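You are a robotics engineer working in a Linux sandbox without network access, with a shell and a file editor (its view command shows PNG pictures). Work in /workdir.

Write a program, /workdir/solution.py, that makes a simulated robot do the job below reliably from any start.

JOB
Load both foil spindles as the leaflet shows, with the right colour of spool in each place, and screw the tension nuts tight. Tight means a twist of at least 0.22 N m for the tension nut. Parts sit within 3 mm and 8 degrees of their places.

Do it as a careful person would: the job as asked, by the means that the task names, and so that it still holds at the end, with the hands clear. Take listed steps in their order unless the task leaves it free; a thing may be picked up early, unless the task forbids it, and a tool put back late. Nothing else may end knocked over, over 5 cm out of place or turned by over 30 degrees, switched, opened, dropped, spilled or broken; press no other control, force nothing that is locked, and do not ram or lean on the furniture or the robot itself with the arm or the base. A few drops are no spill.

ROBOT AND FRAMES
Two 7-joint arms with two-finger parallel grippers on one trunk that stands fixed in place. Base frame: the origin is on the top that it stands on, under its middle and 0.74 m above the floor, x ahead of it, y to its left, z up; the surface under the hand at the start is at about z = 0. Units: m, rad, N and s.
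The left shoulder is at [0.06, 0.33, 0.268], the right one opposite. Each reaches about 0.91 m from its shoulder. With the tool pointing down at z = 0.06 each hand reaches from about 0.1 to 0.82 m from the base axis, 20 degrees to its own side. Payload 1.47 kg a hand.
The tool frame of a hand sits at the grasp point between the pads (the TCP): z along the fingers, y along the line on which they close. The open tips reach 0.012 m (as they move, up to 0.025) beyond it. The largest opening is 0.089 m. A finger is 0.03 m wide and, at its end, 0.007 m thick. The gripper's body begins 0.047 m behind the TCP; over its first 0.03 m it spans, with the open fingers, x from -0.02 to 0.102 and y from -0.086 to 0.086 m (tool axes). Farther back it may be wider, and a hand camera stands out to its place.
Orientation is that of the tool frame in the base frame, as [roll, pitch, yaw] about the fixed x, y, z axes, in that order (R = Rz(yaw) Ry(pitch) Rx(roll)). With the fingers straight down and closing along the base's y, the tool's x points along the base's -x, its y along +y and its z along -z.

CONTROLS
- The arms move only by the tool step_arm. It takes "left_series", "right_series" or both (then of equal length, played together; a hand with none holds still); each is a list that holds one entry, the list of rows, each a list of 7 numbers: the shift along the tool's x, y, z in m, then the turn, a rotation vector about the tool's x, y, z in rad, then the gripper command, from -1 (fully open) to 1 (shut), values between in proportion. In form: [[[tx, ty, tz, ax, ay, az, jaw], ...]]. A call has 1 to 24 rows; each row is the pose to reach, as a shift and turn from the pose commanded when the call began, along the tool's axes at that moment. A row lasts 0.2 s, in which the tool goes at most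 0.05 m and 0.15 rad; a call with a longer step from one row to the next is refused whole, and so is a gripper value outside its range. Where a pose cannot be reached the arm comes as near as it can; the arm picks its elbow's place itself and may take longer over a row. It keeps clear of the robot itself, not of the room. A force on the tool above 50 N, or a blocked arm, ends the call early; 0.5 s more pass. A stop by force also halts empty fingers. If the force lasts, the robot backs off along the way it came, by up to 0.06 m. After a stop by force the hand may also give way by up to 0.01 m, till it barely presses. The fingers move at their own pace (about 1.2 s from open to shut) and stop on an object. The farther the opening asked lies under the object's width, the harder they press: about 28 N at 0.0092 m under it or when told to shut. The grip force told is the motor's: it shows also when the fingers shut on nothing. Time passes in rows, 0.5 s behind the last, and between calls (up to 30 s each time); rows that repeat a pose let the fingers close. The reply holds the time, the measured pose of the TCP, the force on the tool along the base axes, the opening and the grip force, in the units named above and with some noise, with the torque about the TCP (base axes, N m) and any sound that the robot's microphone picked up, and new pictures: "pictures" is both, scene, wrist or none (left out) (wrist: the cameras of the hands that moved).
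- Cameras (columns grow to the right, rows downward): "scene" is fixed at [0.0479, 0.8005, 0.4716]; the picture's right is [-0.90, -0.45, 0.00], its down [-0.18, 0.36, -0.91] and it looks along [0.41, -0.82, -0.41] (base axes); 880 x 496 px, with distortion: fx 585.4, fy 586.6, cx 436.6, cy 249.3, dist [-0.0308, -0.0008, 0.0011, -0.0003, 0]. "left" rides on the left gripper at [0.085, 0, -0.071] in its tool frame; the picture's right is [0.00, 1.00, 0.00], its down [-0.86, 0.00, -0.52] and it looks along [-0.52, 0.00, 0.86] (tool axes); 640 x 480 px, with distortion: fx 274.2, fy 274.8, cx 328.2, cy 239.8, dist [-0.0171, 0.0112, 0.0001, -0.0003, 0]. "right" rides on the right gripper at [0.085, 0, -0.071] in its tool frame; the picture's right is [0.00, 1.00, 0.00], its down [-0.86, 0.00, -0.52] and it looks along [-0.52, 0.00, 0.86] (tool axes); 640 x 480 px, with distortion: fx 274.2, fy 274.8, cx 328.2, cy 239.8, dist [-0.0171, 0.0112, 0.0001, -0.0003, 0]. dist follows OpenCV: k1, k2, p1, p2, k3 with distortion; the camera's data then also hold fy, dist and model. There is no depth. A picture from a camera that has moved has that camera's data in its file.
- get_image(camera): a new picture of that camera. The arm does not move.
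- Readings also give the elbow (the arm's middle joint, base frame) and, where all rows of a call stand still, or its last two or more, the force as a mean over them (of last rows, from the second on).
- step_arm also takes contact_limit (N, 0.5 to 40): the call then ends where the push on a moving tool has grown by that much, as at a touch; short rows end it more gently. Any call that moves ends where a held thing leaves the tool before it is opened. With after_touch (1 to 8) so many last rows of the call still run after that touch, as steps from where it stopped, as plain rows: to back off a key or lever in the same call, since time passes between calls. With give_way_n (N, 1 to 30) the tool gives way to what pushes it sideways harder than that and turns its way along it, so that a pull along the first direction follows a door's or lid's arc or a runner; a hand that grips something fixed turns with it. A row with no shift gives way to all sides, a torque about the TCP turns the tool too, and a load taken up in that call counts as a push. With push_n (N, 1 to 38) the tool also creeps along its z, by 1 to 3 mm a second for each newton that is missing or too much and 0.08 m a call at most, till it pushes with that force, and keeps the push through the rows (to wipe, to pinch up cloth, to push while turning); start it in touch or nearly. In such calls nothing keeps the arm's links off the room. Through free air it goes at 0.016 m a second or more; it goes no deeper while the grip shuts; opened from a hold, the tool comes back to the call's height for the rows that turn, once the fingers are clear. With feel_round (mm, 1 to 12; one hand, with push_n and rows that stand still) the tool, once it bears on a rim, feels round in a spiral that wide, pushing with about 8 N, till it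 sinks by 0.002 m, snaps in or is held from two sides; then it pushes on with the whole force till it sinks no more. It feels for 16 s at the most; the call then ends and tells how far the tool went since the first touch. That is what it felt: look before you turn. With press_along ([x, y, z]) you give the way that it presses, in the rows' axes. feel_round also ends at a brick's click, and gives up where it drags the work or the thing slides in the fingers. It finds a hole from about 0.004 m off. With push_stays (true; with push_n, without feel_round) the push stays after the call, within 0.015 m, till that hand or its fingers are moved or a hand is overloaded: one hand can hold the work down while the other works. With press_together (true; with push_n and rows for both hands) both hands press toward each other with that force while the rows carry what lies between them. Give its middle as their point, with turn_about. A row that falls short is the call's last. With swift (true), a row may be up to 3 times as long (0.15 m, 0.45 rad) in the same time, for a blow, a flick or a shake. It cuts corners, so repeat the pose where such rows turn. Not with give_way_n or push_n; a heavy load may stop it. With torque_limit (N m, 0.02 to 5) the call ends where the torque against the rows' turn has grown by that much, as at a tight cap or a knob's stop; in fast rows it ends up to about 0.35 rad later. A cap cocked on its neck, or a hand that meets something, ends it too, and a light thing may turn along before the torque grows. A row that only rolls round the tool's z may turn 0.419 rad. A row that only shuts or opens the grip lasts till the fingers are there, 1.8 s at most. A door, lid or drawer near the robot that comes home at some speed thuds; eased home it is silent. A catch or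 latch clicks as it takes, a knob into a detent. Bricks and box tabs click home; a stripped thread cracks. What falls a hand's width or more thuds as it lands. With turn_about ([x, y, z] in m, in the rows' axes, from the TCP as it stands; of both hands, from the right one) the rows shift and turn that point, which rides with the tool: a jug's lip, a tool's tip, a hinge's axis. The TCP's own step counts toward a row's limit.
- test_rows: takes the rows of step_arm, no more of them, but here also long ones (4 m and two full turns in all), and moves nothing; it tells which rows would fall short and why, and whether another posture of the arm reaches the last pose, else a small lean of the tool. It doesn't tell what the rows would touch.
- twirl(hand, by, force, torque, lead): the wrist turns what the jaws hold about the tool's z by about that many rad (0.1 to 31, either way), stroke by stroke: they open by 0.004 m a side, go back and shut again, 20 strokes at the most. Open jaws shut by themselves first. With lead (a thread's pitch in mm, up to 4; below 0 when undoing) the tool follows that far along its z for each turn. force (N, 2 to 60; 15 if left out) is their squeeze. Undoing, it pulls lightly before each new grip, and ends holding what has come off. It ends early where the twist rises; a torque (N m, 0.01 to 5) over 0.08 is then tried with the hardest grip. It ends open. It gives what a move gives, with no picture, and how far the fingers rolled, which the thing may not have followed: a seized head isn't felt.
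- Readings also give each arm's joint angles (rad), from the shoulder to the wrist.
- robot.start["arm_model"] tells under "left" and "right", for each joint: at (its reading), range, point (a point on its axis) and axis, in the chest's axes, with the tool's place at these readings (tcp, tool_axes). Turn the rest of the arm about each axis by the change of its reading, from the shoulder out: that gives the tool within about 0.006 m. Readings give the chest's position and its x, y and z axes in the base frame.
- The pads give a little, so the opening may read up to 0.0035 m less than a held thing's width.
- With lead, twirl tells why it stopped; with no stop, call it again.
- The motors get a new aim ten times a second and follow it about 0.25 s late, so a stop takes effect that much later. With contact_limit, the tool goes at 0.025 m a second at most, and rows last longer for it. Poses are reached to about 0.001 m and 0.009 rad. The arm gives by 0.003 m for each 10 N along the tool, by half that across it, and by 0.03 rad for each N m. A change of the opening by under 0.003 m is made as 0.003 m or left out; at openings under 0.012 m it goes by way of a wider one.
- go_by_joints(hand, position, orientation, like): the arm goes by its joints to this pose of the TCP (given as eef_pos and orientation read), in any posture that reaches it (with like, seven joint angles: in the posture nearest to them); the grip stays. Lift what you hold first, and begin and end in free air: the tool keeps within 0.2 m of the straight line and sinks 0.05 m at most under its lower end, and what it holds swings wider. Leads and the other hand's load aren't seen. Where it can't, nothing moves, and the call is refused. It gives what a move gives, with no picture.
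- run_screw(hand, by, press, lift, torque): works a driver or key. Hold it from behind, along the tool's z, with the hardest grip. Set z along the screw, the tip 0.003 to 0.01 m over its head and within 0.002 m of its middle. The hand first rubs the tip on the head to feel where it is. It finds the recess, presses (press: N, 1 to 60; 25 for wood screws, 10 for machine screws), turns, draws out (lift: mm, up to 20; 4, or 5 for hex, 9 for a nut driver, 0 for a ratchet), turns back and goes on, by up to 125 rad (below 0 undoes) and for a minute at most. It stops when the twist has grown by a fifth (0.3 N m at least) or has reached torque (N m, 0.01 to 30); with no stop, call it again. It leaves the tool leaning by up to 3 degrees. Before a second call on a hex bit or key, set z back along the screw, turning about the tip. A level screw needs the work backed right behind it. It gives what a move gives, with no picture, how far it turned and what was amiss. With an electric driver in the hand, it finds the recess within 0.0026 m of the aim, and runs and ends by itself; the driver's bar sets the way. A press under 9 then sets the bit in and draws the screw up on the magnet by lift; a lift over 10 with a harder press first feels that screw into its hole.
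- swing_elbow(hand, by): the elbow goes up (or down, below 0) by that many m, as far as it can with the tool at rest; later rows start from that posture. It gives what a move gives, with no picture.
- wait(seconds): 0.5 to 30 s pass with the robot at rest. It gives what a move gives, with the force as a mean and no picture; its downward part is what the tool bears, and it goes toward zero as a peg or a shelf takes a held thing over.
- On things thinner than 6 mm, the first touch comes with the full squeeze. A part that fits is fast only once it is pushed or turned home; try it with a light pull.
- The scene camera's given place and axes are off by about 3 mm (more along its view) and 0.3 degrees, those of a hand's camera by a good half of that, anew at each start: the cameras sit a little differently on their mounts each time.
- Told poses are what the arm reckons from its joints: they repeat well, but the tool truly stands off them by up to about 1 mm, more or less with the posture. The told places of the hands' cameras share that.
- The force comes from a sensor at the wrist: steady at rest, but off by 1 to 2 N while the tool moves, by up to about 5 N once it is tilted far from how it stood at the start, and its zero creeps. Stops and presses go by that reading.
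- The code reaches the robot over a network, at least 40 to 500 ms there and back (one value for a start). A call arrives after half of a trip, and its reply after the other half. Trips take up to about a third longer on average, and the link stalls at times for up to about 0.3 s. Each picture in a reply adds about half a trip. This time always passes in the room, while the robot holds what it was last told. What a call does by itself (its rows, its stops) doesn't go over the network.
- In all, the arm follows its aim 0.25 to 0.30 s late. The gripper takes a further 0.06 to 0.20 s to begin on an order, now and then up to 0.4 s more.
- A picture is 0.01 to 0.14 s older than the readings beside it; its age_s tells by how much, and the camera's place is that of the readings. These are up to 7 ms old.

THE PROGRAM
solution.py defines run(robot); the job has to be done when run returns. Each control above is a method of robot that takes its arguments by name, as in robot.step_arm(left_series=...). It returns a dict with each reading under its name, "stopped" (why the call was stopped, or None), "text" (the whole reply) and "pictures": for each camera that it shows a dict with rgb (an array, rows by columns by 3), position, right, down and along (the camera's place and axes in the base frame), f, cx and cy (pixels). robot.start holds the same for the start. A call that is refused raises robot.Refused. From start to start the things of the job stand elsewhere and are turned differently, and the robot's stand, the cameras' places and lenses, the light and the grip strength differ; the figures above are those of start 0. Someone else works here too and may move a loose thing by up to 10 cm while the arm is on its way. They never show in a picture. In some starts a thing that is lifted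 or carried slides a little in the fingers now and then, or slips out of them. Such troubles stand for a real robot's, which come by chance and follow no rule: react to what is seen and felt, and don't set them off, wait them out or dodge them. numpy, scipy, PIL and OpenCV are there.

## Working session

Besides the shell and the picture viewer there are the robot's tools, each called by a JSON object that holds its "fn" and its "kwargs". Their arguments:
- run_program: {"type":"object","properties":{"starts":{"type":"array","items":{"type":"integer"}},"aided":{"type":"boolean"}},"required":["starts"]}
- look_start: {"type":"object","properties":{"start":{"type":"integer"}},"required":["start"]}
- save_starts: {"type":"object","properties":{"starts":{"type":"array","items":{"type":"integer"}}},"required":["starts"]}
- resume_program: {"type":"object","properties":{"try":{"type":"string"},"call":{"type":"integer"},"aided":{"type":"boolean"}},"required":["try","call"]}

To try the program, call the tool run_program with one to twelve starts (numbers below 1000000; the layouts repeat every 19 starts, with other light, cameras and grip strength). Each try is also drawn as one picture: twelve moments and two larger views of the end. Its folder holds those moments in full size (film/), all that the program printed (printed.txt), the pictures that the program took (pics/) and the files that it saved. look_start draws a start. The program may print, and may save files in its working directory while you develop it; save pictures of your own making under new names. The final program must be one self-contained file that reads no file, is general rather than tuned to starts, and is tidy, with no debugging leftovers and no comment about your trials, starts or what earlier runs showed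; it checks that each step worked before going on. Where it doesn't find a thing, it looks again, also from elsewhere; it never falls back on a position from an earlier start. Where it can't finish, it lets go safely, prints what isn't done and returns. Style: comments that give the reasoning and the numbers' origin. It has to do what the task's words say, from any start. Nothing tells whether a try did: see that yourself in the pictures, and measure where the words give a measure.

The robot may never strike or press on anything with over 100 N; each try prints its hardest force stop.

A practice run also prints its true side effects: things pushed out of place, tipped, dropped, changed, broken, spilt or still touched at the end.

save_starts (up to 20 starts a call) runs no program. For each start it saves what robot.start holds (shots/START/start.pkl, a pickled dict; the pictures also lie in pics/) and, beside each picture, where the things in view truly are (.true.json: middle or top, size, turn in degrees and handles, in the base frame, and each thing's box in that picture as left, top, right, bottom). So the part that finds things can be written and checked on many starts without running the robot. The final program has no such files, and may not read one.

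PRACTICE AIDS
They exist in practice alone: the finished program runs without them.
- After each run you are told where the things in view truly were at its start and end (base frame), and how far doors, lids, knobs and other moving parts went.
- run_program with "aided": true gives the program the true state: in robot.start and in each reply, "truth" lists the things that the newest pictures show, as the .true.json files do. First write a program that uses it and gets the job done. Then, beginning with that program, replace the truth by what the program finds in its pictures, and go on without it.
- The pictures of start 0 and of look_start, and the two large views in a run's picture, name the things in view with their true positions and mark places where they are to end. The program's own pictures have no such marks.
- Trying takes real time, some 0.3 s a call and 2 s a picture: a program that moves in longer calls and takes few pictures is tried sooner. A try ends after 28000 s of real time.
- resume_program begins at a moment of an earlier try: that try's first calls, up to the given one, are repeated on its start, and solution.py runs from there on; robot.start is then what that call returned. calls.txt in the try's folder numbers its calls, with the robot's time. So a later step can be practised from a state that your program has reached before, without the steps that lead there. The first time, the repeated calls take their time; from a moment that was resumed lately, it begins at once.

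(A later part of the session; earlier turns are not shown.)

```bash
cd /workdir && sed -n 900,1400p solution.py
```

```text
    def within_limits(self, q):
        return ((q > self.limits[0]) & (q < self.limits[1])).all(-1)

    def postures(self, pose):
        """All postures that reach a pose, in closed form. The last joint's angle is the
        free choice: it fixes the wrist point, whose distance from the shoulder fixes the
        elbow's angle, and the rest follows with two branches each at wrist and shoulder."""
        def bearing(v):
            return np.arctan2(v[..., 0], v[..., 2])

        upper, fore = self.points[3] - self.shoulder, self.points[4] - self.points[3]
        q7 = np.arange(*self.limits[:, 6], 0.06)
        R6 = pose.R @ self.tool.R.T @ turns_about(self.axes[6], -q7)
        home = self.shoulder - pose.p + R6 @ (self.tool.p - self.points[4])
        home6 = np.einsum("nji,nj->ni", R6, home)
        sign, found = self.axes[0, 2], []
        with np.errstate(invalid="ignore"):
            bend = (norm(home) ** 2 - upper @ upper - fore @ fore) / (2 * norm(upper) * norm(fore))
            q4 = np.arccos(bend) + bearing(upper) - bearing(fore)
            home4 = -turns_about(self.axes[3], -q4) @ upper - fore
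            roll = np.arcsin(-sign * home6[:, 1] / home4[:, 0])
            for q5 in (roll, np.pi - roll):
                home5 = np.einsum("nij,nj->ni", turns_about(self.axes[4], -q5), home4)
                q6 = bearing(home5) - bearing(home6)
                R3 = (R6 @ turns_about(self.axes[5], -q6) @ turns_about(self.axes[4], -q5)
                      @ turns_about(self.axes[3], -q4))
                for s in (1, -1):
                    q1 = sign * np.arctan2(s * R3[:, 1, 2], s * R3[:, 0, 2])
                    q3 = sign * np.arctan2(s * R3[:, 2, 1], -s * R3[:, 2, 0])
                    found.append(np.c_[q1, s * np.arccos(R3[:, 2, 2]), q3, q4, q5, q6, q7])
            q = wrap(np.concatenate(found))
            return q[self.within_limits(q)]

    def motion(self, q):
        """The tool's poses, and how each joint shifts and turns it there (the Jacobian)."""
        R, t = self.links(q)
        tool = Pose(R[:, 6] @ self.tool.p + t[:, 6], R[:, 6] @ self.tool.R)
        axes = np.einsum("nijk,ik->nij", R, self.axes)
        pivots = np.einsum("nijk,ik->nij", R, self.points) + t
        return tool, np.concatenate([np.cross(axes, tool.p[:, None] - pivots), axes], 2)

    def agility(self, q):
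        """About 0.05 in an easy posture, and 0 in a singular one (the manipulability)."""
        J = self.motion(q)[1]
        return np.sqrt(np.abs(np.linalg.det(J.transpose(0, 2, 1) @ J)))

    def follow(self, q, p, R):
        """Postures after a short straight move to the poses (p, R). The controller moves
        the joints as little as it can, so least-norm steps predict it. Also tells where
        that works without a joint's end or a near-singular swing."""
        start = q
        for _ in range(3):
            tool, J = self.motion(q)
            miss = np.c_[p - tool.p, turn_vector(R @ tool.R.transpose(0, 2, 1))]
            gram = J.transpose(0, 2, 1) @ J + 1e-5 * np.eye(6)
            q = q + (J @ np.linalg.solve(gram, miss[..., None]))[..., 0]
        return q, (norm(miss) < 2 * MM) & self.within_limits(q) & (np.abs(q - start).max(1) < 0.3)

    def awkwardness(self, q):
        """A cost that favours a raised elbow, joints far from their ends, and agility."""
        R, t = self.links(q)
        elbow = R[:, 2] @ self.points[3] + t[:, 2]
        spare = np.minimum(q - self.limits[0], self.limits[1] - q)
        return (8 * np.maximum(0.5 - elbow[:, 2], 0) + 0.5 * q[:, 2] ** 2 + 0.1 * q[:, 4] ** 2
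                + 3 * np.maximum(0.3 - spare, 0).sum(1) + 2 * np.maximum(1 - self.agility(q) / 0.02, 0))


@dataclass
class Space:
    """The room that one arm has."""
    chain: Chain
    hand: np.ndarray        # balls in the tool frame
    solids: list            # of the room
    trunk: list             # the robot's own fixed solids
    other_arm: tuple        # centres and radii of its balls
    floor: float            # how high the tool should stay on its way

    def gaps(self, q):
        """The gap round each ball in each posture. The links get 15 mm less than they
        have, since their place is only predicted; the table counts only for what lies
        behind the fingers, whose height is always set on purpose."""
        centres, radii = self.chain.balls(q, self.hand)
        links = len(LINK_BALLS)
        gap = np.min([solid.distance(centres) for solid in self.solids], 0)
        behind = np.r_[np.ones(links, bool), self.hand[:, 2] < -0.03]
        gap[:, behind] = np.minimum(gap[:, behind], centres[:, behind, 2])
        # The controller refuses to come near the robot itself, so only half of such a gap counts.
        far, far_radii = self.other_arm
        squared = norm(centres)[..., None] ** 2 + norm(far) ** 2 - 2 * centres @ far.T
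        robot = [(np.sqrt(np.abs(squared)) - far_radii).min(-1), *(solid.distance(centres) for solid in self.trunk)]
        gap = np.minimum(gap, (np.min(robot, 0) + radii) / 2)
        # Wrist and hand can meet their own column and upper arm, the hand also its forearm.
        outer, tool = centres[:, WRIST:], centres[:, links:]
        gap[:, WRIST:] = np.min([gap[:, WRIST:], *(solid.distance(outer) for solid in self.chain.column),
                                 *(norm(outer - centres[:, i, None]) - radii[i] for i in UPPER_ARM)], 0)
        gap[:, links:] = np.min([gap[:, links:], *(norm(tool - centres[:, i, None]) - radii[i] for i in FOREARM)], 0)
        gap[:, :links] -= 0.015
        return gap - radii

    def clearance(self, q):
        return self.gaps(q).min(1)

    def sweep(self, q, paths):
        """Follow a tool path (poses to go straight through) from each posture, in 20 mm
        steps. Gives the least clearance on each, or -1 where the arm can't follow."""
        corners = np.array([[pose.p for pose in path] for path in paths]).swapaxes(0, 1)
        R, least = np.array([path[0].R for path in paths]), np.inf
        steps = [np.linspace(a, b, int(norm(b - a).max() / 0.02) + 2)[1:] for a, b in zip(corners, corners[1:])]
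        for p in np.concatenate([corners[:1], *steps]):
            q, fine = self.chain.follow(q, p, R)
            least = np.where(fine, np.minimum(least, self.clearance(q)), -1)
        return least

    def roll_room(self, q, sense, sink=0.0):
        """How far the tool can roll about its z from each posture, once lowered by `sink`.
        The whole arm takes part in a roll, and the camera swings round with it."""
        tool, room, free = self.chain.pose(q), np.zeros(len(q)), np.ones(len(q), bool)
        for angle in np.arange(0, 6, 0.2):
            q, fine = self.chain.follow(q, tool.p - sink * UP, tool.R @ turn(sense * angle * UP))
            free &= (fine & (self.clearance(q) > 5 * MM)) | (angle == 0)
            room[free] = angle
        return room

    def options(self, paths, now, need, enough):
        """Ways to run one of these tool paths, as (cost, index of the path, posture at its
        start), best first. Clearance must be `need`, and is rewarded up to `enough`."""
        index, postures, costs = [], [], []
        for i, path in enumerate(paths):
            q = self.chain.postures(path[0])
            cost = self.chain.awkwardness(q) + 0.25 * np.abs(q - now).max(1)
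            for _ in range(4):      # the best few postures that really differ
                if len(q) == 0 or cost.min() > 5:
                    break
                best = q[cost.argmin()]
                index.append(i)
                postures.append(best)
                costs.append(cost.min())
                other = np.abs(q - best).max(1) > 0.6
                q, cost = q[other], cost[other]
        if not index:
            return []
        least = self.sweep(np.array(postures), [paths[i] for i in index])
        costs = np.array(costs) + 3 * np.maximum(enough - least, 0) / (enough - need)
        return [(costs[k], index[k], postures[k]) for k in np.argsort(costs) if least[k] >= need]

    def route(self, start, goal, rng):
        """Postures to pass through from start to goal: straight in joint space where that
        is free, else by two random trees that grow toward each other (RRT-connect)."""
        ends = np.array([start, goal])
        end_gaps = np.minimum(self.gaps(ends) - 2 * MM, TRAVEL_GAP / 2)
        floor = min(self.chain.pose(ends).p[:, 2].min() - 0.01, self.floor)
        # go_by_joints finds no way across a singular posture.
        agility = min(0.8 * self.chain.agility(ends).min(), 0.009)

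        def allowed(q):
            # An end may lie closer to something than TRAVEL_GAP; the demand rises from there.
            away = np.abs(q[:, None] - ends).max(2, keepdims=True)
            demand = np.minimum((end_gaps + 0.05 * away).min(1), TRAVEL_GAP)
            demand[:, :len(LINK_BALLS)] = np.minimum(end_gaps.min(0), 0)[:len(LINK_BALLS)]
            return ((self.chain.pose(q).p[:, 2] > floor) & (self.chain.agility(q) > agility)
                    & (self.gaps(q) >= demand).all(1))

        def free(a, b):
            q = np.linspace(a, b, int(np.abs(b - a).max() / 0.04) + 5)
            return allowed(q[4::8]).all() and allowed(q).all()

        def trace(tree, k):
            return [] if k is None else trace(tree, tree[k][1]) + [tree[k][0]]

        def grow(tree, aim):
            """Add a branch from the nearest node toward the aim; tells how far it got."""
            k = int(np.argmin([norm((node - aim) * [2, 2, 1.5, 1.5, 1, 1, 0.5]) for node, _ in tree]))
            for share in (1, 0.5, 0.2):
                end = tree[k][0] + share * (aim - tree[k][0])
                if free(tree[k][0], end):
                    tree.append((end, k))
                    return share
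            return 0

        def tighten(way):
            """Drop each corner, or else draw it toward its neighbours as far as it goes."""
            for _ in range(2):
                for k in range(len(way) - 2, 0, -1):
                    before, corner, after = way[k - 1:k + 2]
                    if free(before, after):
                        del way[k]
                        continue
                    along = np.clip((corner - before) @ unit(after - before) / norm(after - before), 0, 1)
                    slack = before + along * (after - before) - corner
                    way[k] = next((q for q in corner + np.outer((0.7, 0.4, 0.2), slack)
                                   if free(before, q) and free(q, after)), corner)
            return way[1:]

        if free(start, goal):
            return [goal]
        trees = [[(start, None)], [(goal, None)]]
        for boldness in np.minimum(np.arange(0.15, 3, 0.15), 1):
            # Draw near the direct way, ever wider, with a bias that lifts the hand.
            aims = start + np.clip(rng.uniform(-0.1, 1.1, (100, 1)), 0, 1) * (goal - start)
            aims += boldness * rng.normal([0, -0.4, 0, -0.3, 0, 0, 0], [0.2, 0.4, 0.4, 0.8, 0.7, 0.7, 0.7], aims.shape)
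            aims = np.clip(aims, *self.chain.limits)
            for aim, (tree, facing) in product(aims[allowed(aims)][:20], (trees, trees[::-1])):
                if grow(tree, aim) and grow(facing, tree[-1][0]) == 1:
                    return tighten(trace(trees[0], -1) + trace(trees[1], -1)[-2::-1])
        return None

    def legs(self, a, b, longest):
        """Split a straight way in joint space until each piece keeps well inside what
        go_by_joints allows (0.2 m off the straight line, 0.05 m under the lower end)."""
        p = self.chain.pose(np.linspace(a, b, 11)).p
        bulge = norm(p - np.linspace(p[0], p[-1], 11)).max()
        if bulge < 0.12 and p[:, 2].min() > p[[0, -1], 2].min() - 0.03 and np.abs(b - a).max() < longest:
            return [b]
        return self.legs(a, (a + b) / 2, longest) + self.legs((a + b) / 2, b, longest)


# --------------------------------------------------------------------------------------
# Driving an arm
# --------------------------------------------------------------------------------------

class Trouble(Exception):
    """A step did not work; the caller looks again and decides what to try next."""


class Arm:
    """One arm: its latest readings, and moves given as poses in the base frame."""

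    def __init__(self, robot, side):
        self.robot, self.side, self.reply = robot, side, robot.start
        chest = Pose(np.array(self.reply["chest position"]), np.transpose(self.reply["chest axes"]))
        self.chain = Chain(self.reply["arm_model"][side], chest)
        self.aim = self.pose            # rows count from the pose last commanded
        self.opening = MAX_OPENING      # the opening last commanded
        self.held = None                # the part in the hand, with its pose in the tool frame
        self.mounts = []                # measurements of the camera's pose in the tool frame
        self.table_tone = None          # how the table looks to this camera

    def read(self, name):
        return np.array(self.reply[f"{self.side}_{name}"], float)

    @property
    def pose(self):
        return Pose(self.read("eef_pos"),
                    Rotation.from_euler("xyz", self.read("orientation")).as_matrix())

    @property
    def joints(self):
        return self.read("joint angles")

    @property
    def width(self):
        return float(self.read("gripper_width"))

    def grips(self, kind):
        """Whether the opening fits this kind; it may read 3.5 mm less, as the pads give."""
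        return -4 * MM < self.width - 2 * kind.radius < 2 * MM

    def view(self, hiders):
        """The picture in the last reply, or else a new one, taken at rest."""
        if self.side not in (self.reply.get("pictures") or {}):
            self.move(rest=1, pictures="wrist")
        picture, tool = self.reply["pictures"][self.side], self.pose
        told = View(picture)
        if not self.mounts:
            fingers = np.median(pick_pixels(told.tones, told.project(tool.out(Fingers.FACES))[None])[0], 0)
            self.table_tone = told.common_tone(told.common_tone(fingers + TABLE_OVER_FINGERS, 0.05), 0.04)
        # The told place of the camera is about 2 mm off, too much for a 1 mm fit. The open
        # fingers show where it truly sits on the hand.
        if self.width > MAX_OPENING - MM or not self.mounts:
            fingers = fit(told, Fingers, tool, freedom(0.005 * tool.R.T), pull=0.01)
            self.mounts.append(fingers.pose.inverse() @ told.camera)
        return View(picture, tool @ self.mount, Fingers.hiders(tool, self.width) + hiders, self.table_tone)

    @property
    def mount(self):
        return Pose(np.median([mount.p for mount in self.mounts], 0),
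                    Rotation.from_matrix([mount.R for mount in self.mounts]).mean().as_matrix())

    def move(self, *targets, step=0.04, swing=0.13, rest=0, **options):
        """Go straight through the target poses, `step` metres and `swing` radians a row at
        most, and stand still for `rest` rows. Tells whether it got there unstopped."""
        poses, at = [], self.aim
        for target in targets:
            count = int(max(norm(target.p - at.p) / step,
                            norm(turn_vector(at.R.T @ target.R)) / swing)) + 1
            poses += [at.toward(target, k / count) for k in range(1, count + 1)]
            at = target
        poses += [at] * rest
        for first in range(0, len(poses), 24):
            rows = [(*self.aim.into(pose.p), *turn_vector(self.aim.R.T @ pose.R), self.opening)
                    for pose in poses[first:first + 24]]
            if not self.play(rows, **options):
                return False
        return True

    def play(self, rows, **options):
        """Run rows of a shift, a turn and an opening. Tells whether they ran unstopped."""
        series = [[*map(float, row[:6]), float(1 - 2 * row[6] / MAX_OPENING)] for row in rows]
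        self.reply = self.robot.step_arm(**{f"{self.side}_series": [series]}, **options)
        stopped, end = self.reply["stopped"], self.aim @ Pose(np.array(rows[-1][:3]), turn(rows[-1][3:6]))
        if not stopped and "push_n" not in options:
            self.aim, self.opening = end, rows[-1][6]
        elif stopped and "on the row's line" in stopped:
            way = unit(end.p - self.aim.p)
            self.aim = self.aim.shifted(way * (way @ (self.pose.p - self.aim.p)))
        else:
            self.aim = self.pose
        return not stopped

    def roll(self, angle, rate=0.4, lead=0.0, then=None, **options):
        """Roll about the tool's z, going ahead by `lead` a turn, and `then` set the opening."""
        angles = np.linspace(0, angle, int(abs(angle) / rate) + 2)[1:]
        rows = [(0, 0, lead * a / (2 * np.pi), 0, 0, a, self.opening) for a in angles]
        return self.play(rows if then is None else [*rows, (*rows[-1][:6], then)], **options)

    def settle(self, target):
        """Come down to a pose from just above it. The joints' friction leaves the tool up to
        1 mm aside, so the last step makes up for that."""
        self.move(target.shifted(0.009 * UP), target.shifted(0.003 * UP), rest=1)
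        self.move(target.shifted((self.aim.p - self.pose.p) * [1, 1, 0]))

    def set_opening(self, opening, **options):
        self.opening = opening
        self.move(rest=1, **options)

    def go_to_height(self, z, **options):
        return self.move(self.aim.shifted((z - self.aim.p[2]) * UP), **options)

    def go(self, q):
        """Go to a posture by joints. Tells whether the robot set out."""
        target = self.chain.pose(q)
        try:
            self.reply = self.robot.go_by_joints(
                hand=self.side, position=target.p.tolist(), like=q.tolist(),
                orientation=Rotation.from_matrix(target.R).as_euler("xyz").tolist())
        except self.robot.Refused:
            return False
        self.aim = self.pose if self.reply["stopped"] else target
        return True


# --------------------------------------------------------------------------------------
# Ways to hold a part
# --------------------------------------------------------------------------------------

# The fingers always close level, across a part's rim. The hand may lean: then a spindle
# passes in front of the gripper's body, and a part can be led much farther down it. Beyond
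# -45 degrees the camera would meet the table, beyond 62 the plug box.
LEANS = np.radians([40, 0, 58, 20, 49, -30, -43])
LEAN_RANGE = np.radians([-45, 62])
SLACK = 0.018       # the fingers open this much wider than the part


def end_tilt(slant, tilt):
    """A hold keeps its `slant`, the sum of the hand's lean and the part's tilt toward the
    same heading. Gives the sign of a tilt at which the hand's lean is usable, or None."""
    usable = [t for t in (tilt, -tilt) if LEAN_RANGE[0] < wrap(slant - t) < LEAN_RANGE[1]]
    return min(usable, key=lambda t: abs(wrap(slant - t)), default=None)


def slant_of(held):
    return np.arctan2(held.pose.R[0, 2], -held.pose.R[2, 2])


def design_hold(kind, slant, tilts):
    """The part in the tool frame, placed so that the pads cover its rim well (18 mm of it
    are enough) and no deeper than that needs, while their corners stay 1.5 mm over
    whatever bears the part at each of the tilts. None if they would miss the rim."""
    R, tip = np.diag([1, -1, -1]) @ turn([0, slant, 0]), fingertip(2 * kind.radius)
    middles = lattice(-0.04, 0.04, 0, 0.05, 0.5 * MM).reshape(-1, 3)[:, [0, 2, 1]]
    rim = middles[:, None] + np.linspace(*kind.rim, 20)[:, None] * R[:, 2]
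    inside = np.minimum(PAD_HALF - MM - np.abs(rim[..., 0]), tip - rim[..., 2])
    covered = np.clip(inside / (4 * MM), 0, 1).mean(1) * np.ptp(kind.rim)
    merit = np.minimum(covered, 0.018) + 0.03 * middles[:, 2] - 0.005 * np.abs(middles[:, 0])
    for tilt in tilts:
        up = R @ attitude(0, tilt)[2]
        corner = tip * up[2] - PAD_HALF * abs(up[0]) - middles @ up
        hub_sinks = upright(tilt) and kind in (CONE, DOUBLE)    # into the spool below
        bearing = (kind.rim * np.cos(tilt)).min() if hub_sinks else -kind.depth(tilt)
        merit[corner < bearing + 1.5 * MM] = -1
    best = merit.argmax()
    return Part(kind, Pose(middles[best], R)) if covered[best] > 1.5 * MM else None


def ways_to_take(part, tilt):
    """Holds with which a part can be taken as it lies and brought to this tilt, each with
    the poses of the part's frame that fit the hold; a standing part has one per heading."""
    x, y, _ = part.pose.R[:, 2]
    forms = [(HEADINGS, part.tilt)]
    if not upright(part.tilt):
        forms = [([np.arctan2(y, x)], part.tilt), ([np.arctan2(-y, -x)], -part.tilt)]
        forms += [(heading, start + np.pi) for heading, start in forms if part.kind.two_way]
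    for lean, (headings, start) in product(LEANS, forms):
        end = end_tilt(lean + start, tilt)
        held = end is not None and design_hold(part.kind, lean + start, (start, end))
        if held:
            yield held, [Pose(part.pose.p, attitude(heading, start)) for heading in headings]


def ways_to_leave(held, point, tilt):
    """The poses in which a held part can be left at this point with this tilt."""
    end = end_tilt(slant_of(held), tilt)
    return [] if end is None else [Pose(point, attitude(heading, end)) for heading in HEADINGS]


def lowest_on_spindle(held, place):
    """How low the middle of a part can be led before the hand nears the spindle's tip."""
    balls = hand_balls(2 * held.kind.radius)
    centres = (place @ held.pose.inverse()).out(balls[:, :3]) - place.p
    reach = balls[:, 3] + 6 * MM
    over = (norm(centres[:, :2]) < reach + Stand.SHAFT) & (balls[:, 2] < -0.05)    # not the fingers
    return Stand.TIP - (centres[:, 2] - reach)[over].min(initial=1.0)


# --------------------------------------------------------------------------------------
# The job
# --------------------------------------------------------------------------------------

# The leaflet's steps: what goes on the left and the right spindle, seen from the stand's
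# front, and its tilt. The lower end cones point their hubs up, the upper ones down.
LEAFLET = ((DISC, DISC, 0), (CONE, CONE, 0), (GOLD, BLUE, 0), (DOUBLE, DOUBLE, 0),
           (RED, SILVER, 0), (CONE, CONE, np.pi), (SPRING, SPRING, 0), (NUT, NUT, 0))

HOVER = 0.06            # from this high the camera shows a part clear of the fingers
OVER_TIP = 0.015        # a part that has slid in the fingers still clears the spindle
LONGEST_FALL = 0.025    # a part may slide down the last bit of its spindle by itself
TOUCH = 5               # newtons: well over the 2 N by which the force is off in a move
PUSH = 8                # enough to slide a part over the chamfers that centre it
LOOKOUT = 0.34          # the tool's height for a survey; the leaflet's top is at 0.27
TRIES = 20              # per part; a move by somebody else or a set-down each cost one

NUT_START = 0.171       # the height of a nut's middle when it is set on its stud
PITCH, NUT_TURNS = 0.00125, 6       # an M8 thread, and the turns from there to the spring
NUT_HOME = NUT_START - NUT_TURNS * PITCH
NUT_SLACK = 0.011       # between strokes the fingers open this much wider than the nut
LIGHT_GRIP = 0.0045     # shutting to this much under its width squeezes with about 12 N
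# Torques in N m. The knurls make the reading peak about a quarter over the steady twist, so
# TIGHT proves the 0.22 asked for. A last stroke adds what the fingers can give, up to FIRM.
STIFF, TIGHT, FIRM = 0.15, 0.3, 0.5
# For turning, the hand is upright over the nut, with the fingertips just past its head.
NUT_HOLD = Part(NUT, Pose((fingertip(2 * NUT.radius) - 0.005) * UP, np.diag([1.0, -1, -1])))


@dataclass
class Seat:
    """The place of one part: its spindle, its tilt and the height of its middle."""
    kind: Kind
    spindle: int
    tilt: float
    height: float

    def __str__(self):
        return f"{self.kind.name} on the {('left', 'right')[self.spindle]} spindle"


def seats():
    """All places in the leaflet's order. Rims bear on rims, and hubs vanish in the spools."""
    tops = [Stand.TOP, Stand.TOP]
    for *kinds, tilt in LEAFLET:
        for spindle, kind in enumerate(kinds):
            low, high = np.sort(kind.rim * np.cos(tilt))
            yield Seat(kind, spindle, tilt, NUT_START if kind is NUT else tops[spindle] - low)
            tops[spindle] += high - low


@dataclass
class Approach:
    """A way for an arm to come straight down to a place: `held` is the part in the tool
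    frame, `place` its pose in the room, and `posture` the arm's at the top."""
    cost: float
    arm: Arm
    held: Part
    place: Pose
    posture: np.ndarray


COST = attrgetter("cost")


class Job:
    def __init__(self, robot):
        self.robot, self.room = robot, Room()
        self.arms = [Arm(robot, side) for side in HANDS]
        self.rng = np.random.default_rng(0)
        self.parking = {}       # where each arm waits while the other works
        self.tried = []         # the postures from which the present step has been tried
        self.last_seen = None   # where the part for the present step was last

    # ---- Getting about ----

    def other(self, arm):
        return self.arms[arm is self.arms[0]]

    def space(self, arm, hand, work=None, other_at=None):
        """The room for an arm. The other arm is taken to be parked unless told otherwise."""
        other = self.other(arm)
        centres, radii = other.chain.balls((self.parking[other] if other_at is None else other_at)[None],
                                           hand_balls(MAX_OPENING)[::3])
        solids = [self.room.table.walls([each.chain.shoulder for each in self.arms]), *self.room.obstacles(work)]
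        return Space(arm.chain, hand, solids, [*MAST, *other.chain.column], (centres[0], radii),
```

```bash
cd /workdir && sed -n 1400,1930p solution.py
```

```text
        return Space(arm.chain, hand, solids, [*MAST, *other.chain.column], (centres[0], radii),
                     floor=0.08 if self.room.furnished else LOOKOUT)

    def present_space(self, arm):
        hand = hand_balls(arm.width)
        if arm.held:
            hand = np.r_[hand, [[*arm.held.pose.p, np.hypot(arm.held.kind.radius, arm.held.kind.height / 2)]]]
        return self.space(arm, hand, other_at=self.other(arm).joints)

    def travel(self, arm, goal):
        """Go to a posture on a free way. Where the robot refuses a leg or ends it in another
        posture, the rest is planned anew, in shorter legs."""
        longest = 2.5
        for _ in range(5):
            space = self.present_space(arm)
            way = space.route(arm.joints, goal, self.rng)
            if way is None:
                raise Trouble(f"no free way for the {arm.side} arm")
            for q in [q for a, b in zip([arm.joints, *way], way) for q in space.legs(a, b, longest)]:
                before = arm.joints
                went = arm.go(q)
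                self.check_grip(arm)
                if went and arm.reply["stopped"]:
                    why = arm.reply["stopped"]
                    arm.go(before)
                    raise Trouble(why)
                if not went or np.abs(arm.joints - q).max() > 0.5:
                    longest = max(0.6 * np.abs(q - before).max(), 0.2)
                    break
            else:
                return
        raise Trouble(f"the {arm.side} arm did not reach its posture")

    def park(self, arm):
        if np.abs(arm.joints - self.parking[arm]).max() > 0.2:
            self.travel(arm, self.parking[arm])

    def choose_parking(self, arm):
        """A folded posture with the fingers down, as far as can be from the stand and the
        other arm. It must crowd no wall, and should leave room for a hand over each spindle."""
        q = np.array([[q1, q2, 0, q4, 0, np.pi - q2 - q4, 0] for q1, q2, q4 in product(
            np.linspace(-1.6, 1.6, 17), (0, -0.3, -0.55, -0.8), np.linspace(1.3, 2.3, 5))])
        space = self.space(arm, hand_balls(MAX_OPENING), other_at=np.zeros(7))
        (centres, radii), tools = arm.chain.balls(q, space.hand), arm.chain.pose(q).p
        aside = np.min([Rod(foot, foot + 0.5 * UP, 0).distance(centres) - radii
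                        for foot in self.room.stand.out(Stand.FEET)], (0, 2))
        away = norm(tools - self.room.stand.p) + norm(tools - self.other(arm).chain.shoulder)
        return q[np.argmax(100 * np.minimum(space.clearance(q), 0.02) + 20 * np.minimum(aside, 0.13)
                           + away - 2 * norm(tools - arm.chain.shoulder) - 9 * (tools[:, 2] < 0.25))]

    # ---- Looking ----

    def hiders(self, arm):
        other = self.other(arm)
        return [*MAST, *arm.chain.column, *other.chain.column, *other.chain.hiders(other.joints)]

    def look(self, arm):
        """A picture from the hand, which also tells how a held part sits in the fingers."""
        view, held = arm.view(self.hiders(arm)), arm.held
        if held:
            # Its depth and tilt are known best from where it stood, so the picture only
            # corrects what lies across the line of sight, unless it fits clearly better
            # with the part slid along the pads or turned between them.
            pose, (x, y, z) = arm.pose @ held.pose, arm.pose.R.T
            across = unit(np.cross(y, pose.p - view.camera.p))
            match = fit(view, held.kind, pose, freedom([0.002 * across, 0.0007 * y]))
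            for slide, swing in ((0.004, 0.07), (0.012, 0.35)):
                slid = fit(view, held.kind, pose, freedom([slide * x, 0.0007 * y, slide * z], [swing * y]))
                match = slid if slid.score > match.score + 0.1 else match
            if match.score > PRESENT:
                held.pose = arm.pose.inverse() @ match.pose
            view.hiders.append(Part(held.kind, arm.pose @ held.pose).solid)
        return view

    def survey_from(self, arm):
        view = self.look(arm)
        self.room.survey(view)
        self.room.watch(view)
        return view

    def lookouts(self, arm, places, worth):
        """Postures high over the table, each with the worth of what its camera would show."""
        space, shoulder = self.present_space(arm), arm.chain.shoulder
        for _ in range(50):
            spot = shoulder + self.rng.uniform(0.2, 0.62) * level(self.rng.uniform(-np.pi, np.pi))
            tool = Pose(np.r_[spot[:2], LOOKOUT], tool_axes(self.rng.choice(HEADINGS), self.rng.uniform(0, 0.7)))
            q = arm.chain.postures(tool)
            if len(q):
                effort = arm.chain.awkwardness(q) + 0.4 * np.abs(q - arm.joints).max(1)
                q = q[effort.argmin()]
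                if space.clearance(q[None])[0] > 0.012:
                    view = View(self.robot.start["pictures"][arm.side], tool @ arm.mount,
                                Fingers.hiders(tool, arm.width) + self.hiders(arm))
                    yield worth[self.shown(view, places)].sum() / (3 + effort.min()), arm, q

    def shown(self, view, places):
        return view.shows(places, self.room.leaflet()) & (norm(places - view.camera.p) < SIGHT - 0.04)

    def search(self, done, near=None, views=()):
        """Look from ever new places until `done`. Each is chosen to show as much as it can of
        what has been seen least, above all near a given point."""
        views = list(views)
        for _ in range(12):
            if done(views):
                return
            places = self.room.table.places(0.03, beyond=0.03).reshape(-1, 3)
            worth = 0.25 ** sum((self.shown(view, places) for view in views), np.zeros(len(places)))
            if near is not None:
                worth *= np.exp(-norm((places - near)[:, :2]) / 0.2)
            choices = [choice for arm in self.arms for choice in self.lookouts(arm, places, worth)]
            for _, arm, q in sorted(choices, key=lambda choice: -choice[0])[:4]:
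                if self.present_space(arm).route(arm.joints, q, self.rng):
                    self.travel(arm, q)
                    views.append(self.survey_from(arm))
                    break

    def missing(self, kind):
        """Whether fewer parts of this kind are known than the leaflet calls for."""
        known = [part.kind for parts in (self.room.loose, *self.room.stacks) for part in parts]
        return known.count(kind) < [seat.kind for seat in seats()].count(kind)

    def first_survey(self):
        """Find the table, the stand, the leaflet and all sixteen parts."""
        self.search(lambda views: len(views) >= 6 and not any(map(self.missing, KINDS)),
                    views=[self.survey_from(arm) for arm in self.arms])
        if not self.room.furnished:
            raise Trouble("the stand or the leaflet was not found")
        self.parking = {arm: self.choose_parking(arm) for arm in self.arms}

    # ---- Planning ----

    def path(self, held, place):
        """The poses of the tool on its way to a place, and how far the part has yet to go
        from the last. That is straight down; a spindle is first looked at past the part."""
        tool, kind = place @ held.pose.inverse(), held.kind
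        if self.room.spindle_at(place.p) is None:
            return (tool.shifted(HOVER * UP), tool), 0.0
        top = tool.shifted(max(Stand.TIP + OVER_TIP + kind.height / 2 - place.p[2], 0.025) * UP)
        fall = max(lowest_on_spindle(held, place) - place.p[2], 0.0)
        # The more the hand leans, the farther ahead the part hides what lies under it.
        back = (kind.radius + 0.005 + 0.02 * tool.R[2, 0]) * np.cross(tool.R[:, 1], UP)
        return (top.shifted(back), top, tool.shifted(fall * UP)), fall

    def work_space(self, arm, held, place):
        return self.space(arm, hand_balls(2 * held.kind.radius + SLACK), work=place.p)

    def ways_down(self, arm, held, places, paths, now):
        """The approaches to these places, best first. A second try should differ from the first."""
        options = self.work_space(arm, held, places[0]).options(paths, now, need=0.004, enough=0.016)
        return sorted((Approach(cost + 2 * sum(np.abs(q - old).max() < 0.5 for old in self.tried),
                                arm, held, places[index], q) for cost, index, q in options), key=COST)

    def approach(self, arm, held, places, now, longest_fall=0.0):
        """The best way down to one of these places, or None."""
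        if not places:
            return None
        paths, falls = zip(*(self.path(held, place) for place in places))
        for best in self.ways_down(arm, held, places, paths, now) if falls[0] <= longest_fall else ():
            best.cost += 20 * falls[0]
            return best
        return None

    def approach_seat(self, arm, held, seat, now):
        point = self.room.foot(seat.spindle) + seat.height * UP
        return self.approach(arm, held, ways_to_leave(held, point, seat.tilt), now, LONGEST_FALL)

    def free_spots(self):
        """Places on the table that both arms reach well and with room around, best first."""
        spots = self.room.table.places(0.02, beyond=-0.08).reshape(-1, 3)
        trunk = [*MAST, *(arm.chain.column[0] for arm in self.arms)]
        to_things, to_trunk = (np.min([solid.distance(spots + z * UP) for solid in solids for z in (0, 0.1, 0.2)], 0)
                               for solids in (self.room.obstacles(), trunk))
        stretch = np.max([norm(spots - arm.chain.shoulder * [1, 1, 0]) for arm in self.arms], 0)
        merit = 3 * np.minimum(to_things, 0.08) + np.minimum(to_trunk, 0.2) - np.maximum(stretch, 0.5)
        for _ in range(10):
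            spot = spots[merit.argmax()]
            merit[norm(spots - spot) < 0.07] = -9
            yield spot

    def approach_table(self, arm, held, tilt, now, seat=None):
        """The best way to set a part down, or None. Given its seat, the way on counts too."""
        best = None
        for spot in self.free_spots():
            found = self.approach(arm, held, ways_to_leave(held, spot + held.kind.depth(tilt) * UP, tilt), now)
            if found and seat and (not best or found.cost < best.cost):
                onward = self.pick_for_seat([Part(held.kind, found.place)], seat)
                found.cost += onward.cost / 2 if onward else 9
            best = min(filter(None, (best, found)), key=COST, default=None)
            if best and best.cost < 2.5:
                break
        return best

    @staticmethod
    def tilts_toward(seat):
        return sorted(seat.kind.rests(), key=lambda tilt: abs(tilt - seat.tilt))

    def best_pick(self, parts, tilt, onward):
        """The best way to take one of the parts such that `onward` finds a way to leave it."""
        best = None
        for part in parts:
            for held, places in ways_to_take(part, tilt):
                for arm in self.arms:
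                    pick = self.approach(arm, held, places, arm.joints)
                    put = pick and (not best or pick.cost < best.cost) and onward(arm, held, pick.posture)
                    if put and (not best or pick.cost + put.cost < best.cost):
                        best, pick.cost = pick, pick.cost + put.cost
                if best and best.cost < 1.5:    # easy postures with full clearance
                    return best
        return best

    def pick_for_seat(self, parts, seat):
        return self.best_pick(parts, seat.tilt, lambda arm, held, q: self.approach_seat(arm, held, seat, q))

    def pick_for_table(self, parts, tilt):
        return self.best_pick(parts, tilt, lambda arm, held, q: self.approach_table(arm, held, tilt, q))

    def plan_pick(self, parts, seat):
        """Take a part so that it can go straight to its seat; failing that, so that it can
        be set down where the other arm reaches it, or turned nearer to the right way up.
        A part that has rolled against another is freed by taking that one away first."""
        pick = self.pick_for_seat(parts, seat)
        for tilt in self.tilts_toward(seat):
            pick = pick or self.pick_for_table(parts, tilt)
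        gaps = {other: parts[0].solid.distance(other.pose.p) for other in self.room.loose if other not in parts}
        for other in sorted(gaps, key=gaps.get):
            if not pick and gaps[other] < 0.09:
                pick = self.pick_for_table([other], other.tilt)
        return pick

    # ---- Taking and leaving ----

    def check_grip(self, arm):
        if arm.held and not arm.grips(arm.held.kind):
            kind, arm.held, self.last_seen = arm.held.kind, None, arm.pose.p
            self.room.tumbled.add(kind)
            arm.set_opening(2 * kind.radius + SLACK)
            raise Trouble(f"the {kind.name} is not in the fingers")

    def go_over(self, approach):
        """Bring the hand to the top of an approach, and look from there."""
        self.park(self.other(approach.arm))
        self.tried.append(approach.posture)
        self.travel(approach.arm, approach.posture)
        return self.look(approach.arm)

    def confirm(self, arm, held, place):
        """The two ends of the way down to a place that has just been measured, if the arm
        can go that way from here."""
        path, fall = self.path(held, place)
        clearance = self.work_space(arm, held, place).sweep(arm.joints[None], [path[-2:]])[0]
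        if clearance < 0 or fall > 1.2 * LONGEST_FALL:
            raise Trouble(f"the way down for the {held.kind.name} is not free")
        return path[-2:]

    def pick(self, approach):
        arm, held, kind, room = approach.arm, approach.held, approach.held.kind, self.room
        self.last_seen = approach.place.p
        part = room.find_again(self.go_over(approach), kind, approach.place)
        if not part:
            raise Trouble(f"the {kind.name} is not as it was seen before")
        top, low = self.confirm(arm, held, part.pose)
        arm.opening = 2 * kind.radius + SLACK
        arm.move(top)
        try:
            if not arm.move(low, step=0.005, contact_limit=TOUCH, pictures="wrist"):
                raise Trouble(f"the fingers met something over the {kind.name}")
            view, sideways = self.look(arm), low.R[:, 1]
            steepness = unit(view.camera.p - part.pose.p)[2]    # a level look tells no distance
            ways = freedom(0.006 * np.array([sideways, steepness * np.cross(sideways, UP)]))
            match = fit(view, kind, part.pose, ways)
            if match.score < PRESENT or norm(match.pose.p - part.pose.p) > 0.005:
                raise Trouble(f"the {kind.name} is no longer between the fingers")
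            middle = arm.pose.into(match.pose.p) * [1, 0, 1]      # shutting centres it
            arm.set_opening(0)
            room.loose.remove(part)
            arm.held = Part(kind, Pose(middle, held.pose.R))
            self.check_grip(arm)
        finally:
            arm.move(top, step=0.02)
        self.check_grip(arm)

    def let_go(self, arm, **options):
        kind, arm.held = arm.held.kind, None
        arm.set_opening(2 * kind.radius + SLACK, **options)

    def set_down(self, arm, tilts, seat=None):
        """Leave the held part on the table, at the first of these tilts that can be done."""
        approach = next(filter(None, (self.approach_table(arm, arm.held, tilt, arm.joints, seat)
                                      for tilt in tilts)), None)
        if not approach:
            raise Trouble(f"there is no place to set the {arm.held.kind.name} down")
        held, place = arm.held, approach.place
        self.room.watch(self.go_over(approach))
        if any(part.solid.distance(place.p) < held.kind.radius + 0.005 for part in self.room.loose):
            raise Trouble("the place for setting down is taken")
        top, low = self.confirm(arm, held, place)
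        arm.move(top)
        try:
            arm.move(low.shifted(-0.001 * UP), step=0.005, contact_limit=TOUCH)
            self.check_grip(arm)
            self.let_go(arm)
            self.room.loose.append(Part(held.kind, place))
        finally:
            arm.move(top)

    def lower(self, arm, height):
        """Lead the held part down its spindle until the tool is at this height. Where it
        lands on the tip, the shaft's shoulder or a hub, it feels round for the way on. The
        rows are shorter at first, as the part may start out in touch."""
        # Caught there, a nut is 6 mm too high and any other part 12 mm or more.
        tolerance = 0.0025 if arm.held.kind is NUT else 0.005
        for _ in range(6):
            for end, step in ((arm.aim.p[2] - 0.03, 0.0025), (0, 0.005)):
                if arm.aim.p[2] < height or not arm.go_to_height(max(end, height - MM), step=step, contact_limit=PUSH):
                    break
            self.check_grip(arm)
            reached = arm.pose.p[2]
            if reached < height + tolerance:
                return
            arm.move(rest=2, push_n=6, feel_round=4, press_along=(-UP @ arm.aim.R).tolist())
            self.check_grip(arm)
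            if arm.pose.p[2] > reached - 0.0015:
                break
        raise Trouble(f"the {arm.held.kind.name} sticks {(arm.pose.p[2] - height) / MM:.0f} mm over its seat")

    def find_tip(self, view, spindle):
        """Where a spindle's tip is. The plate tells it within 3 mm, the tip itself better."""
        room = self.room
        plate_seen = room.measure_stand(view)
        tip = Pose(room.foot(spindle) + Stand.TIP * UP, np.eye(3))
        match = fit(view, Stud, tip, on_table(0.004), [part.solid for part in room.stacks[spindle]])
        if match.score > (0.25 if plate_seen else 0.3):
            return match.pose.p
        if plate_seen:
            return tip.p
        self.search(lambda views: views and room.measure_stand(views[-1]), near=room.stand.p)
        raise Trouble("the stand was not to be seen where it had been")

    def thread(self, approach, seat):
        """Put the held part on its spindle, and tell whether it is then seen in its seat.
        Part and tip are measured in one picture, so most of the camera's and the arm's
        errors drop out."""
        arm, held = approach.arm, approach.held
        tip = self.find_tip(self.go_over(approach), seat.spindle)
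        top, low = self.confirm(arm, held, Pose(np.r_[tip[:2], seat.height], approach.place.R))
        self.last_seen = tip
        arm.settle(top.shifted(-0.009 * UP))
        try:
            self.check_grip(arm)
            self.lower(arm, low.p[2])
            self.let_go(arm, pictures="wrist")
            return self.accept(seat, self.fit_on_spindle(fit, self.look(arm), seat), PRESENT)
        finally:
            arm.go_to_height(top.p[2])

    def fit_on_spindle(self, fitter, view, seat):
        foot = self.room.foot(seat.spindle)
        return fitter(view, seat.kind, Pose(foot + seat.height * UP, attitude(0, seat.tilt)),
                      freedom(np.diag([0.002, 0.002, 0.012])), [Rod(foot, foot + Stand.TIP * UP, Stand.SHAFT)])

    def accept(self, seat, match, least_score):
        """Count a seat as filled if the fit shows its part there. A spool that had stayed on
        a hub would be 12 mm too high; a view from above tells heights to about 6 mm."""
        part = Part(seat.kind, Pose(self.room.foot(seat.spindle) + seat.height * UP, match.pose.R))
        filled = (match.score > least_score and abs(match.pose.p[2] - seat.height) < 0.009
                  and abs(part.tilt - seat.tilt) < 0.1)
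        if filled:
            self.room.stacks[seat.spindle].append(part)
        return filled

    def inspect(self, seat):
        """Look down a spindle for a part that was last over it. Tells whether it is in its
        seat. One that hangs higher up or upside down counts as loose, to be taken off again."""
        view = self.go_over(self.approach_nut(seat.spindle))
        self.room.measure_stand(view)
        tilts = (0, np.pi) if seat.kind is NUT else (seat.tilt,)    # only a nut's ends look alike
        matches = [max((self.fit_on_spindle(fit_part, view, replace(seat, height=height, tilt=tilt))
                        for tilt in tilts), key=AGREEMENT)
                   for height in np.arange(seat.height, Stand.TIP + seat.kind.height, 0.02)]
        if self.accept(seat, matches[0], 0.28):
            return True
        best = max(matches, key=EVIDENCE)
        if best.score > FOUND:
            self.room.note([Part(seat.kind, best.pose, best.evidence)])
        return False

    def fetch(self, seat):
        """Get a part for this seat into a hand. Parts that are the right way up come first."""
        kind, room = seat.kind, self.room
        self.search(lambda views: not self.missing(kind), near=self.last_seen)
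        if self.missing(kind):
            room.tumbled.add(kind)
        parts = [part for part in room.loose if part.kind is kind]
        parts = [part for part in parts if abs(part.tilt - seat.tilt) < 0.1] or parts
        if not parts:
            raise Trouble(f"no {kind.name} is to be seen")
        approach = self.plan_pick(parts, seat)
        if not approach:    # it may have been seen wrongly, so it has to be found anew
            self.last_seen = parts[0].pose.p
            room.loose.remove(parts[0])
            raise Trouble(f"no way to take the {kind.name}")
        self.pick(approach)

    def load(self, seat):
        """One try at filling a seat, from whatever state the last try left."""
        if not any(arm.held for arm in self.arms):
            near = self.last_seen is not None and norm((self.last_seen - self.room.foot(seat.spindle))[:2]) < 0.06
            if near and self.inspect(seat):
                return
            self.fetch(seat)
        arm = next(arm for arm in self.arms if arm.held)
        if arm.held.kind is not seat.kind:
            self.set_down(arm, arm.held.kind.rests())
            raise Trouble("another part was in the way")
        approach = self.approach_seat(arm, arm.held, seat, arm.joints)
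        if not approach:
            self.set_down(arm, self.tilts_toward(seat), seat)
            raise Trouble(f"the {seat.kind.name} needs another grip")
        if not self.thread(approach, seat):
            raise Trouble(f"the {seat.kind.name} is not to be seen in its place")

    # ---- The nuts ----

    def approach_nut(self, spindle):
        """The way straight down to a spindle's nut that leaves the longest stroke for turning."""
        places, usable = ways_to_leave(NUT_HOLD, self.room.foot(spindle) + NUT_START * UP, 0), []
        paths = [self.path(NUT_HOLD, place)[0][-2:] for place in places]
        sink = paths[0][0].p[2] - paths[0][1].p[2]
        for arm in self.arms:
            space = self.work_space(arm, NUT_HOLD, places[0])
            ways = self.ways_down(arm, NUT_HOLD, places, paths, arm.joints)[:12]
            if ways:
                q = np.array([way.posture for way in ways])
                strokes = space.roll_room(q, 1, sink) + space.roll_room(q, -1, sink)
                usable += [replace(way, cost=way.cost + 12 / stroke)
                           for way, stroke in zip(ways, strokes) if stroke > 0.7]
        if not usable:
            raise Trouble("no room to turn the nut")
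        return min(usable, key=COST)

    def spin(self, arm, space, nut, angle):
        """Turn a nut with a light grip, stroke by stroke, by this angle or until it is stiff."""
        sense, left, width = np.sign(angle), abs(angle), 2 * NUT.radius
        while left > 0:
            arm.roll(-sense * space.roll_room(arm.joints[None], -sense)[0], then=width - LIGHT_GRIP)
            before, stroke = arm.aim, min(space.roll_room(arm.joints[None], sense)[0], left + 0.5)
            if stroke < 0.5:
                raise Trouble("no room to turn the nut")
            free = arm.roll(sense * stroke, lead=PITCH, then=width + NUT_SLACK, torque_limit=STIFF if sense > 0 else 1)
            if not free:
                stroke = (sense * turn_vector(before.R.T @ arm.aim.R)[2] + 0.1) % (2 * np.pi) - 0.1
                arm.set_opening(width + NUT_SLACK)
            nut.pose.p[2] = np.clip(nut.pose.p[2] - sense * stroke * PITCH / (2 * np.pi), NUT_HOME, NUT_START)
            left = (left - stroke) * free

    @staticmethod
    def tighten(arm, space, torque):
        """One slow stroke with the full grip. Tells whether the nut withstood this torque."""
        arm.roll(-min(space.roll_room(arm.joints[None], -1)[0], 0.6), then=0)
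        arm.move(rest=2)    # the twist from shutting on the knurls dies away
        withstood = not arm.roll(0.58, rate=0.025, torque_limit=torque)
        arm.set_opening(2 * NUT.radius + NUT_SLACK)
        return withstood

    def screw(self, seat):
        """Run a nut down its stud, then tighten it with the full grip."""
        nut, approach = self.room.stacks[seat.spindle][-1], self.approach_nut(seat.spindle)
        arm, view = approach.arm, self.go_over(approach)
        self.room.measure_stand(view)
        match = fit(view, NUT, nut.pose, on_table(0.003))
        if match.score < PRESENT:
            self.search(lambda views: views and self.room.measure_stand(views[-1]), near=self.room.stand.p)
            raise Trouble("the nut is not to be seen on its stud")
        place = Pose(match.pose.p, approach.place.R)
        top, low = self.confirm(arm, NUT_HOLD, place)
        space, width = self.work_space(arm, NUT_HOLD, place), 2 * NUT.radius
        arm.opening = width + NUT_SLACK
        arm.move(top)
        try:
            if not arm.move(low, step=0.005, contact_limit=TOUCH):
                raise Trouble("the fingers met something over the nut")
            for _ in range(2):
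                self.spin(arm, space, nut, 2 * np.pi * ((nut.pose.p[2] - NUT_HOME) / PITCH + 1))
                if nut.pose.p[2] < NUT_HOME + PITCH:
                    break
            else:   # stiff well before the spring: a crossed thread is undone, not forced
                self.spin(arm, space, nut, 2 * np.pi * (nut.pose.p[2] - NUT_START) / PITCH - 1)
                raise Trouble("the nut got stiff too early")
            if not any(self.tighten(arm, space, TIGHT) for _ in range(3)):
                raise Trouble("the nut is not tight yet")
            self.tighten(arm, space, FIRM)
        finally:
            arm.set_opening(width + SLACK)
            arm.go_to_height(top.p[2])

    # ---- All together ----

    def persist(self, name, step, *args):
        """Try a step until it works. Each try starts from what is seen and felt then, so even
        a refused call or a computation that fails on an odd picture is worth another."""
        self.tried, self.last_seen = [], None
        for _ in range(TRIES):
            try:
                step(*args)
                return True
            except Exception as trouble:
                print(f"{name}: {trouble}")
        return False

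    def clear(self, arm):
        if arm.held:
            self.set_down(arm, arm.held.kind.rests())
        self.park(arm)

    def run(self):
        steps = [("finding the things", self.first_survey)]
        for seat in seats():
            steps.append((f"putting the {seat}", self.load, seat))
            if seat.kind is NUT:
                steps.append((f"tightening the {seat}", self.screw, seat))
        while steps and self.persist(*steps[0]):
            steps.pop(0)
        for arm in self.parking:
            self.persist(f"clearing the {arm.side} hand", self.clear, arm)
        print("Not done: " + "; ".join(step[0] for step in steps) if steps else "Both spindles are loaded and tight.")


def run(robot):
    Job(robot).run()
```

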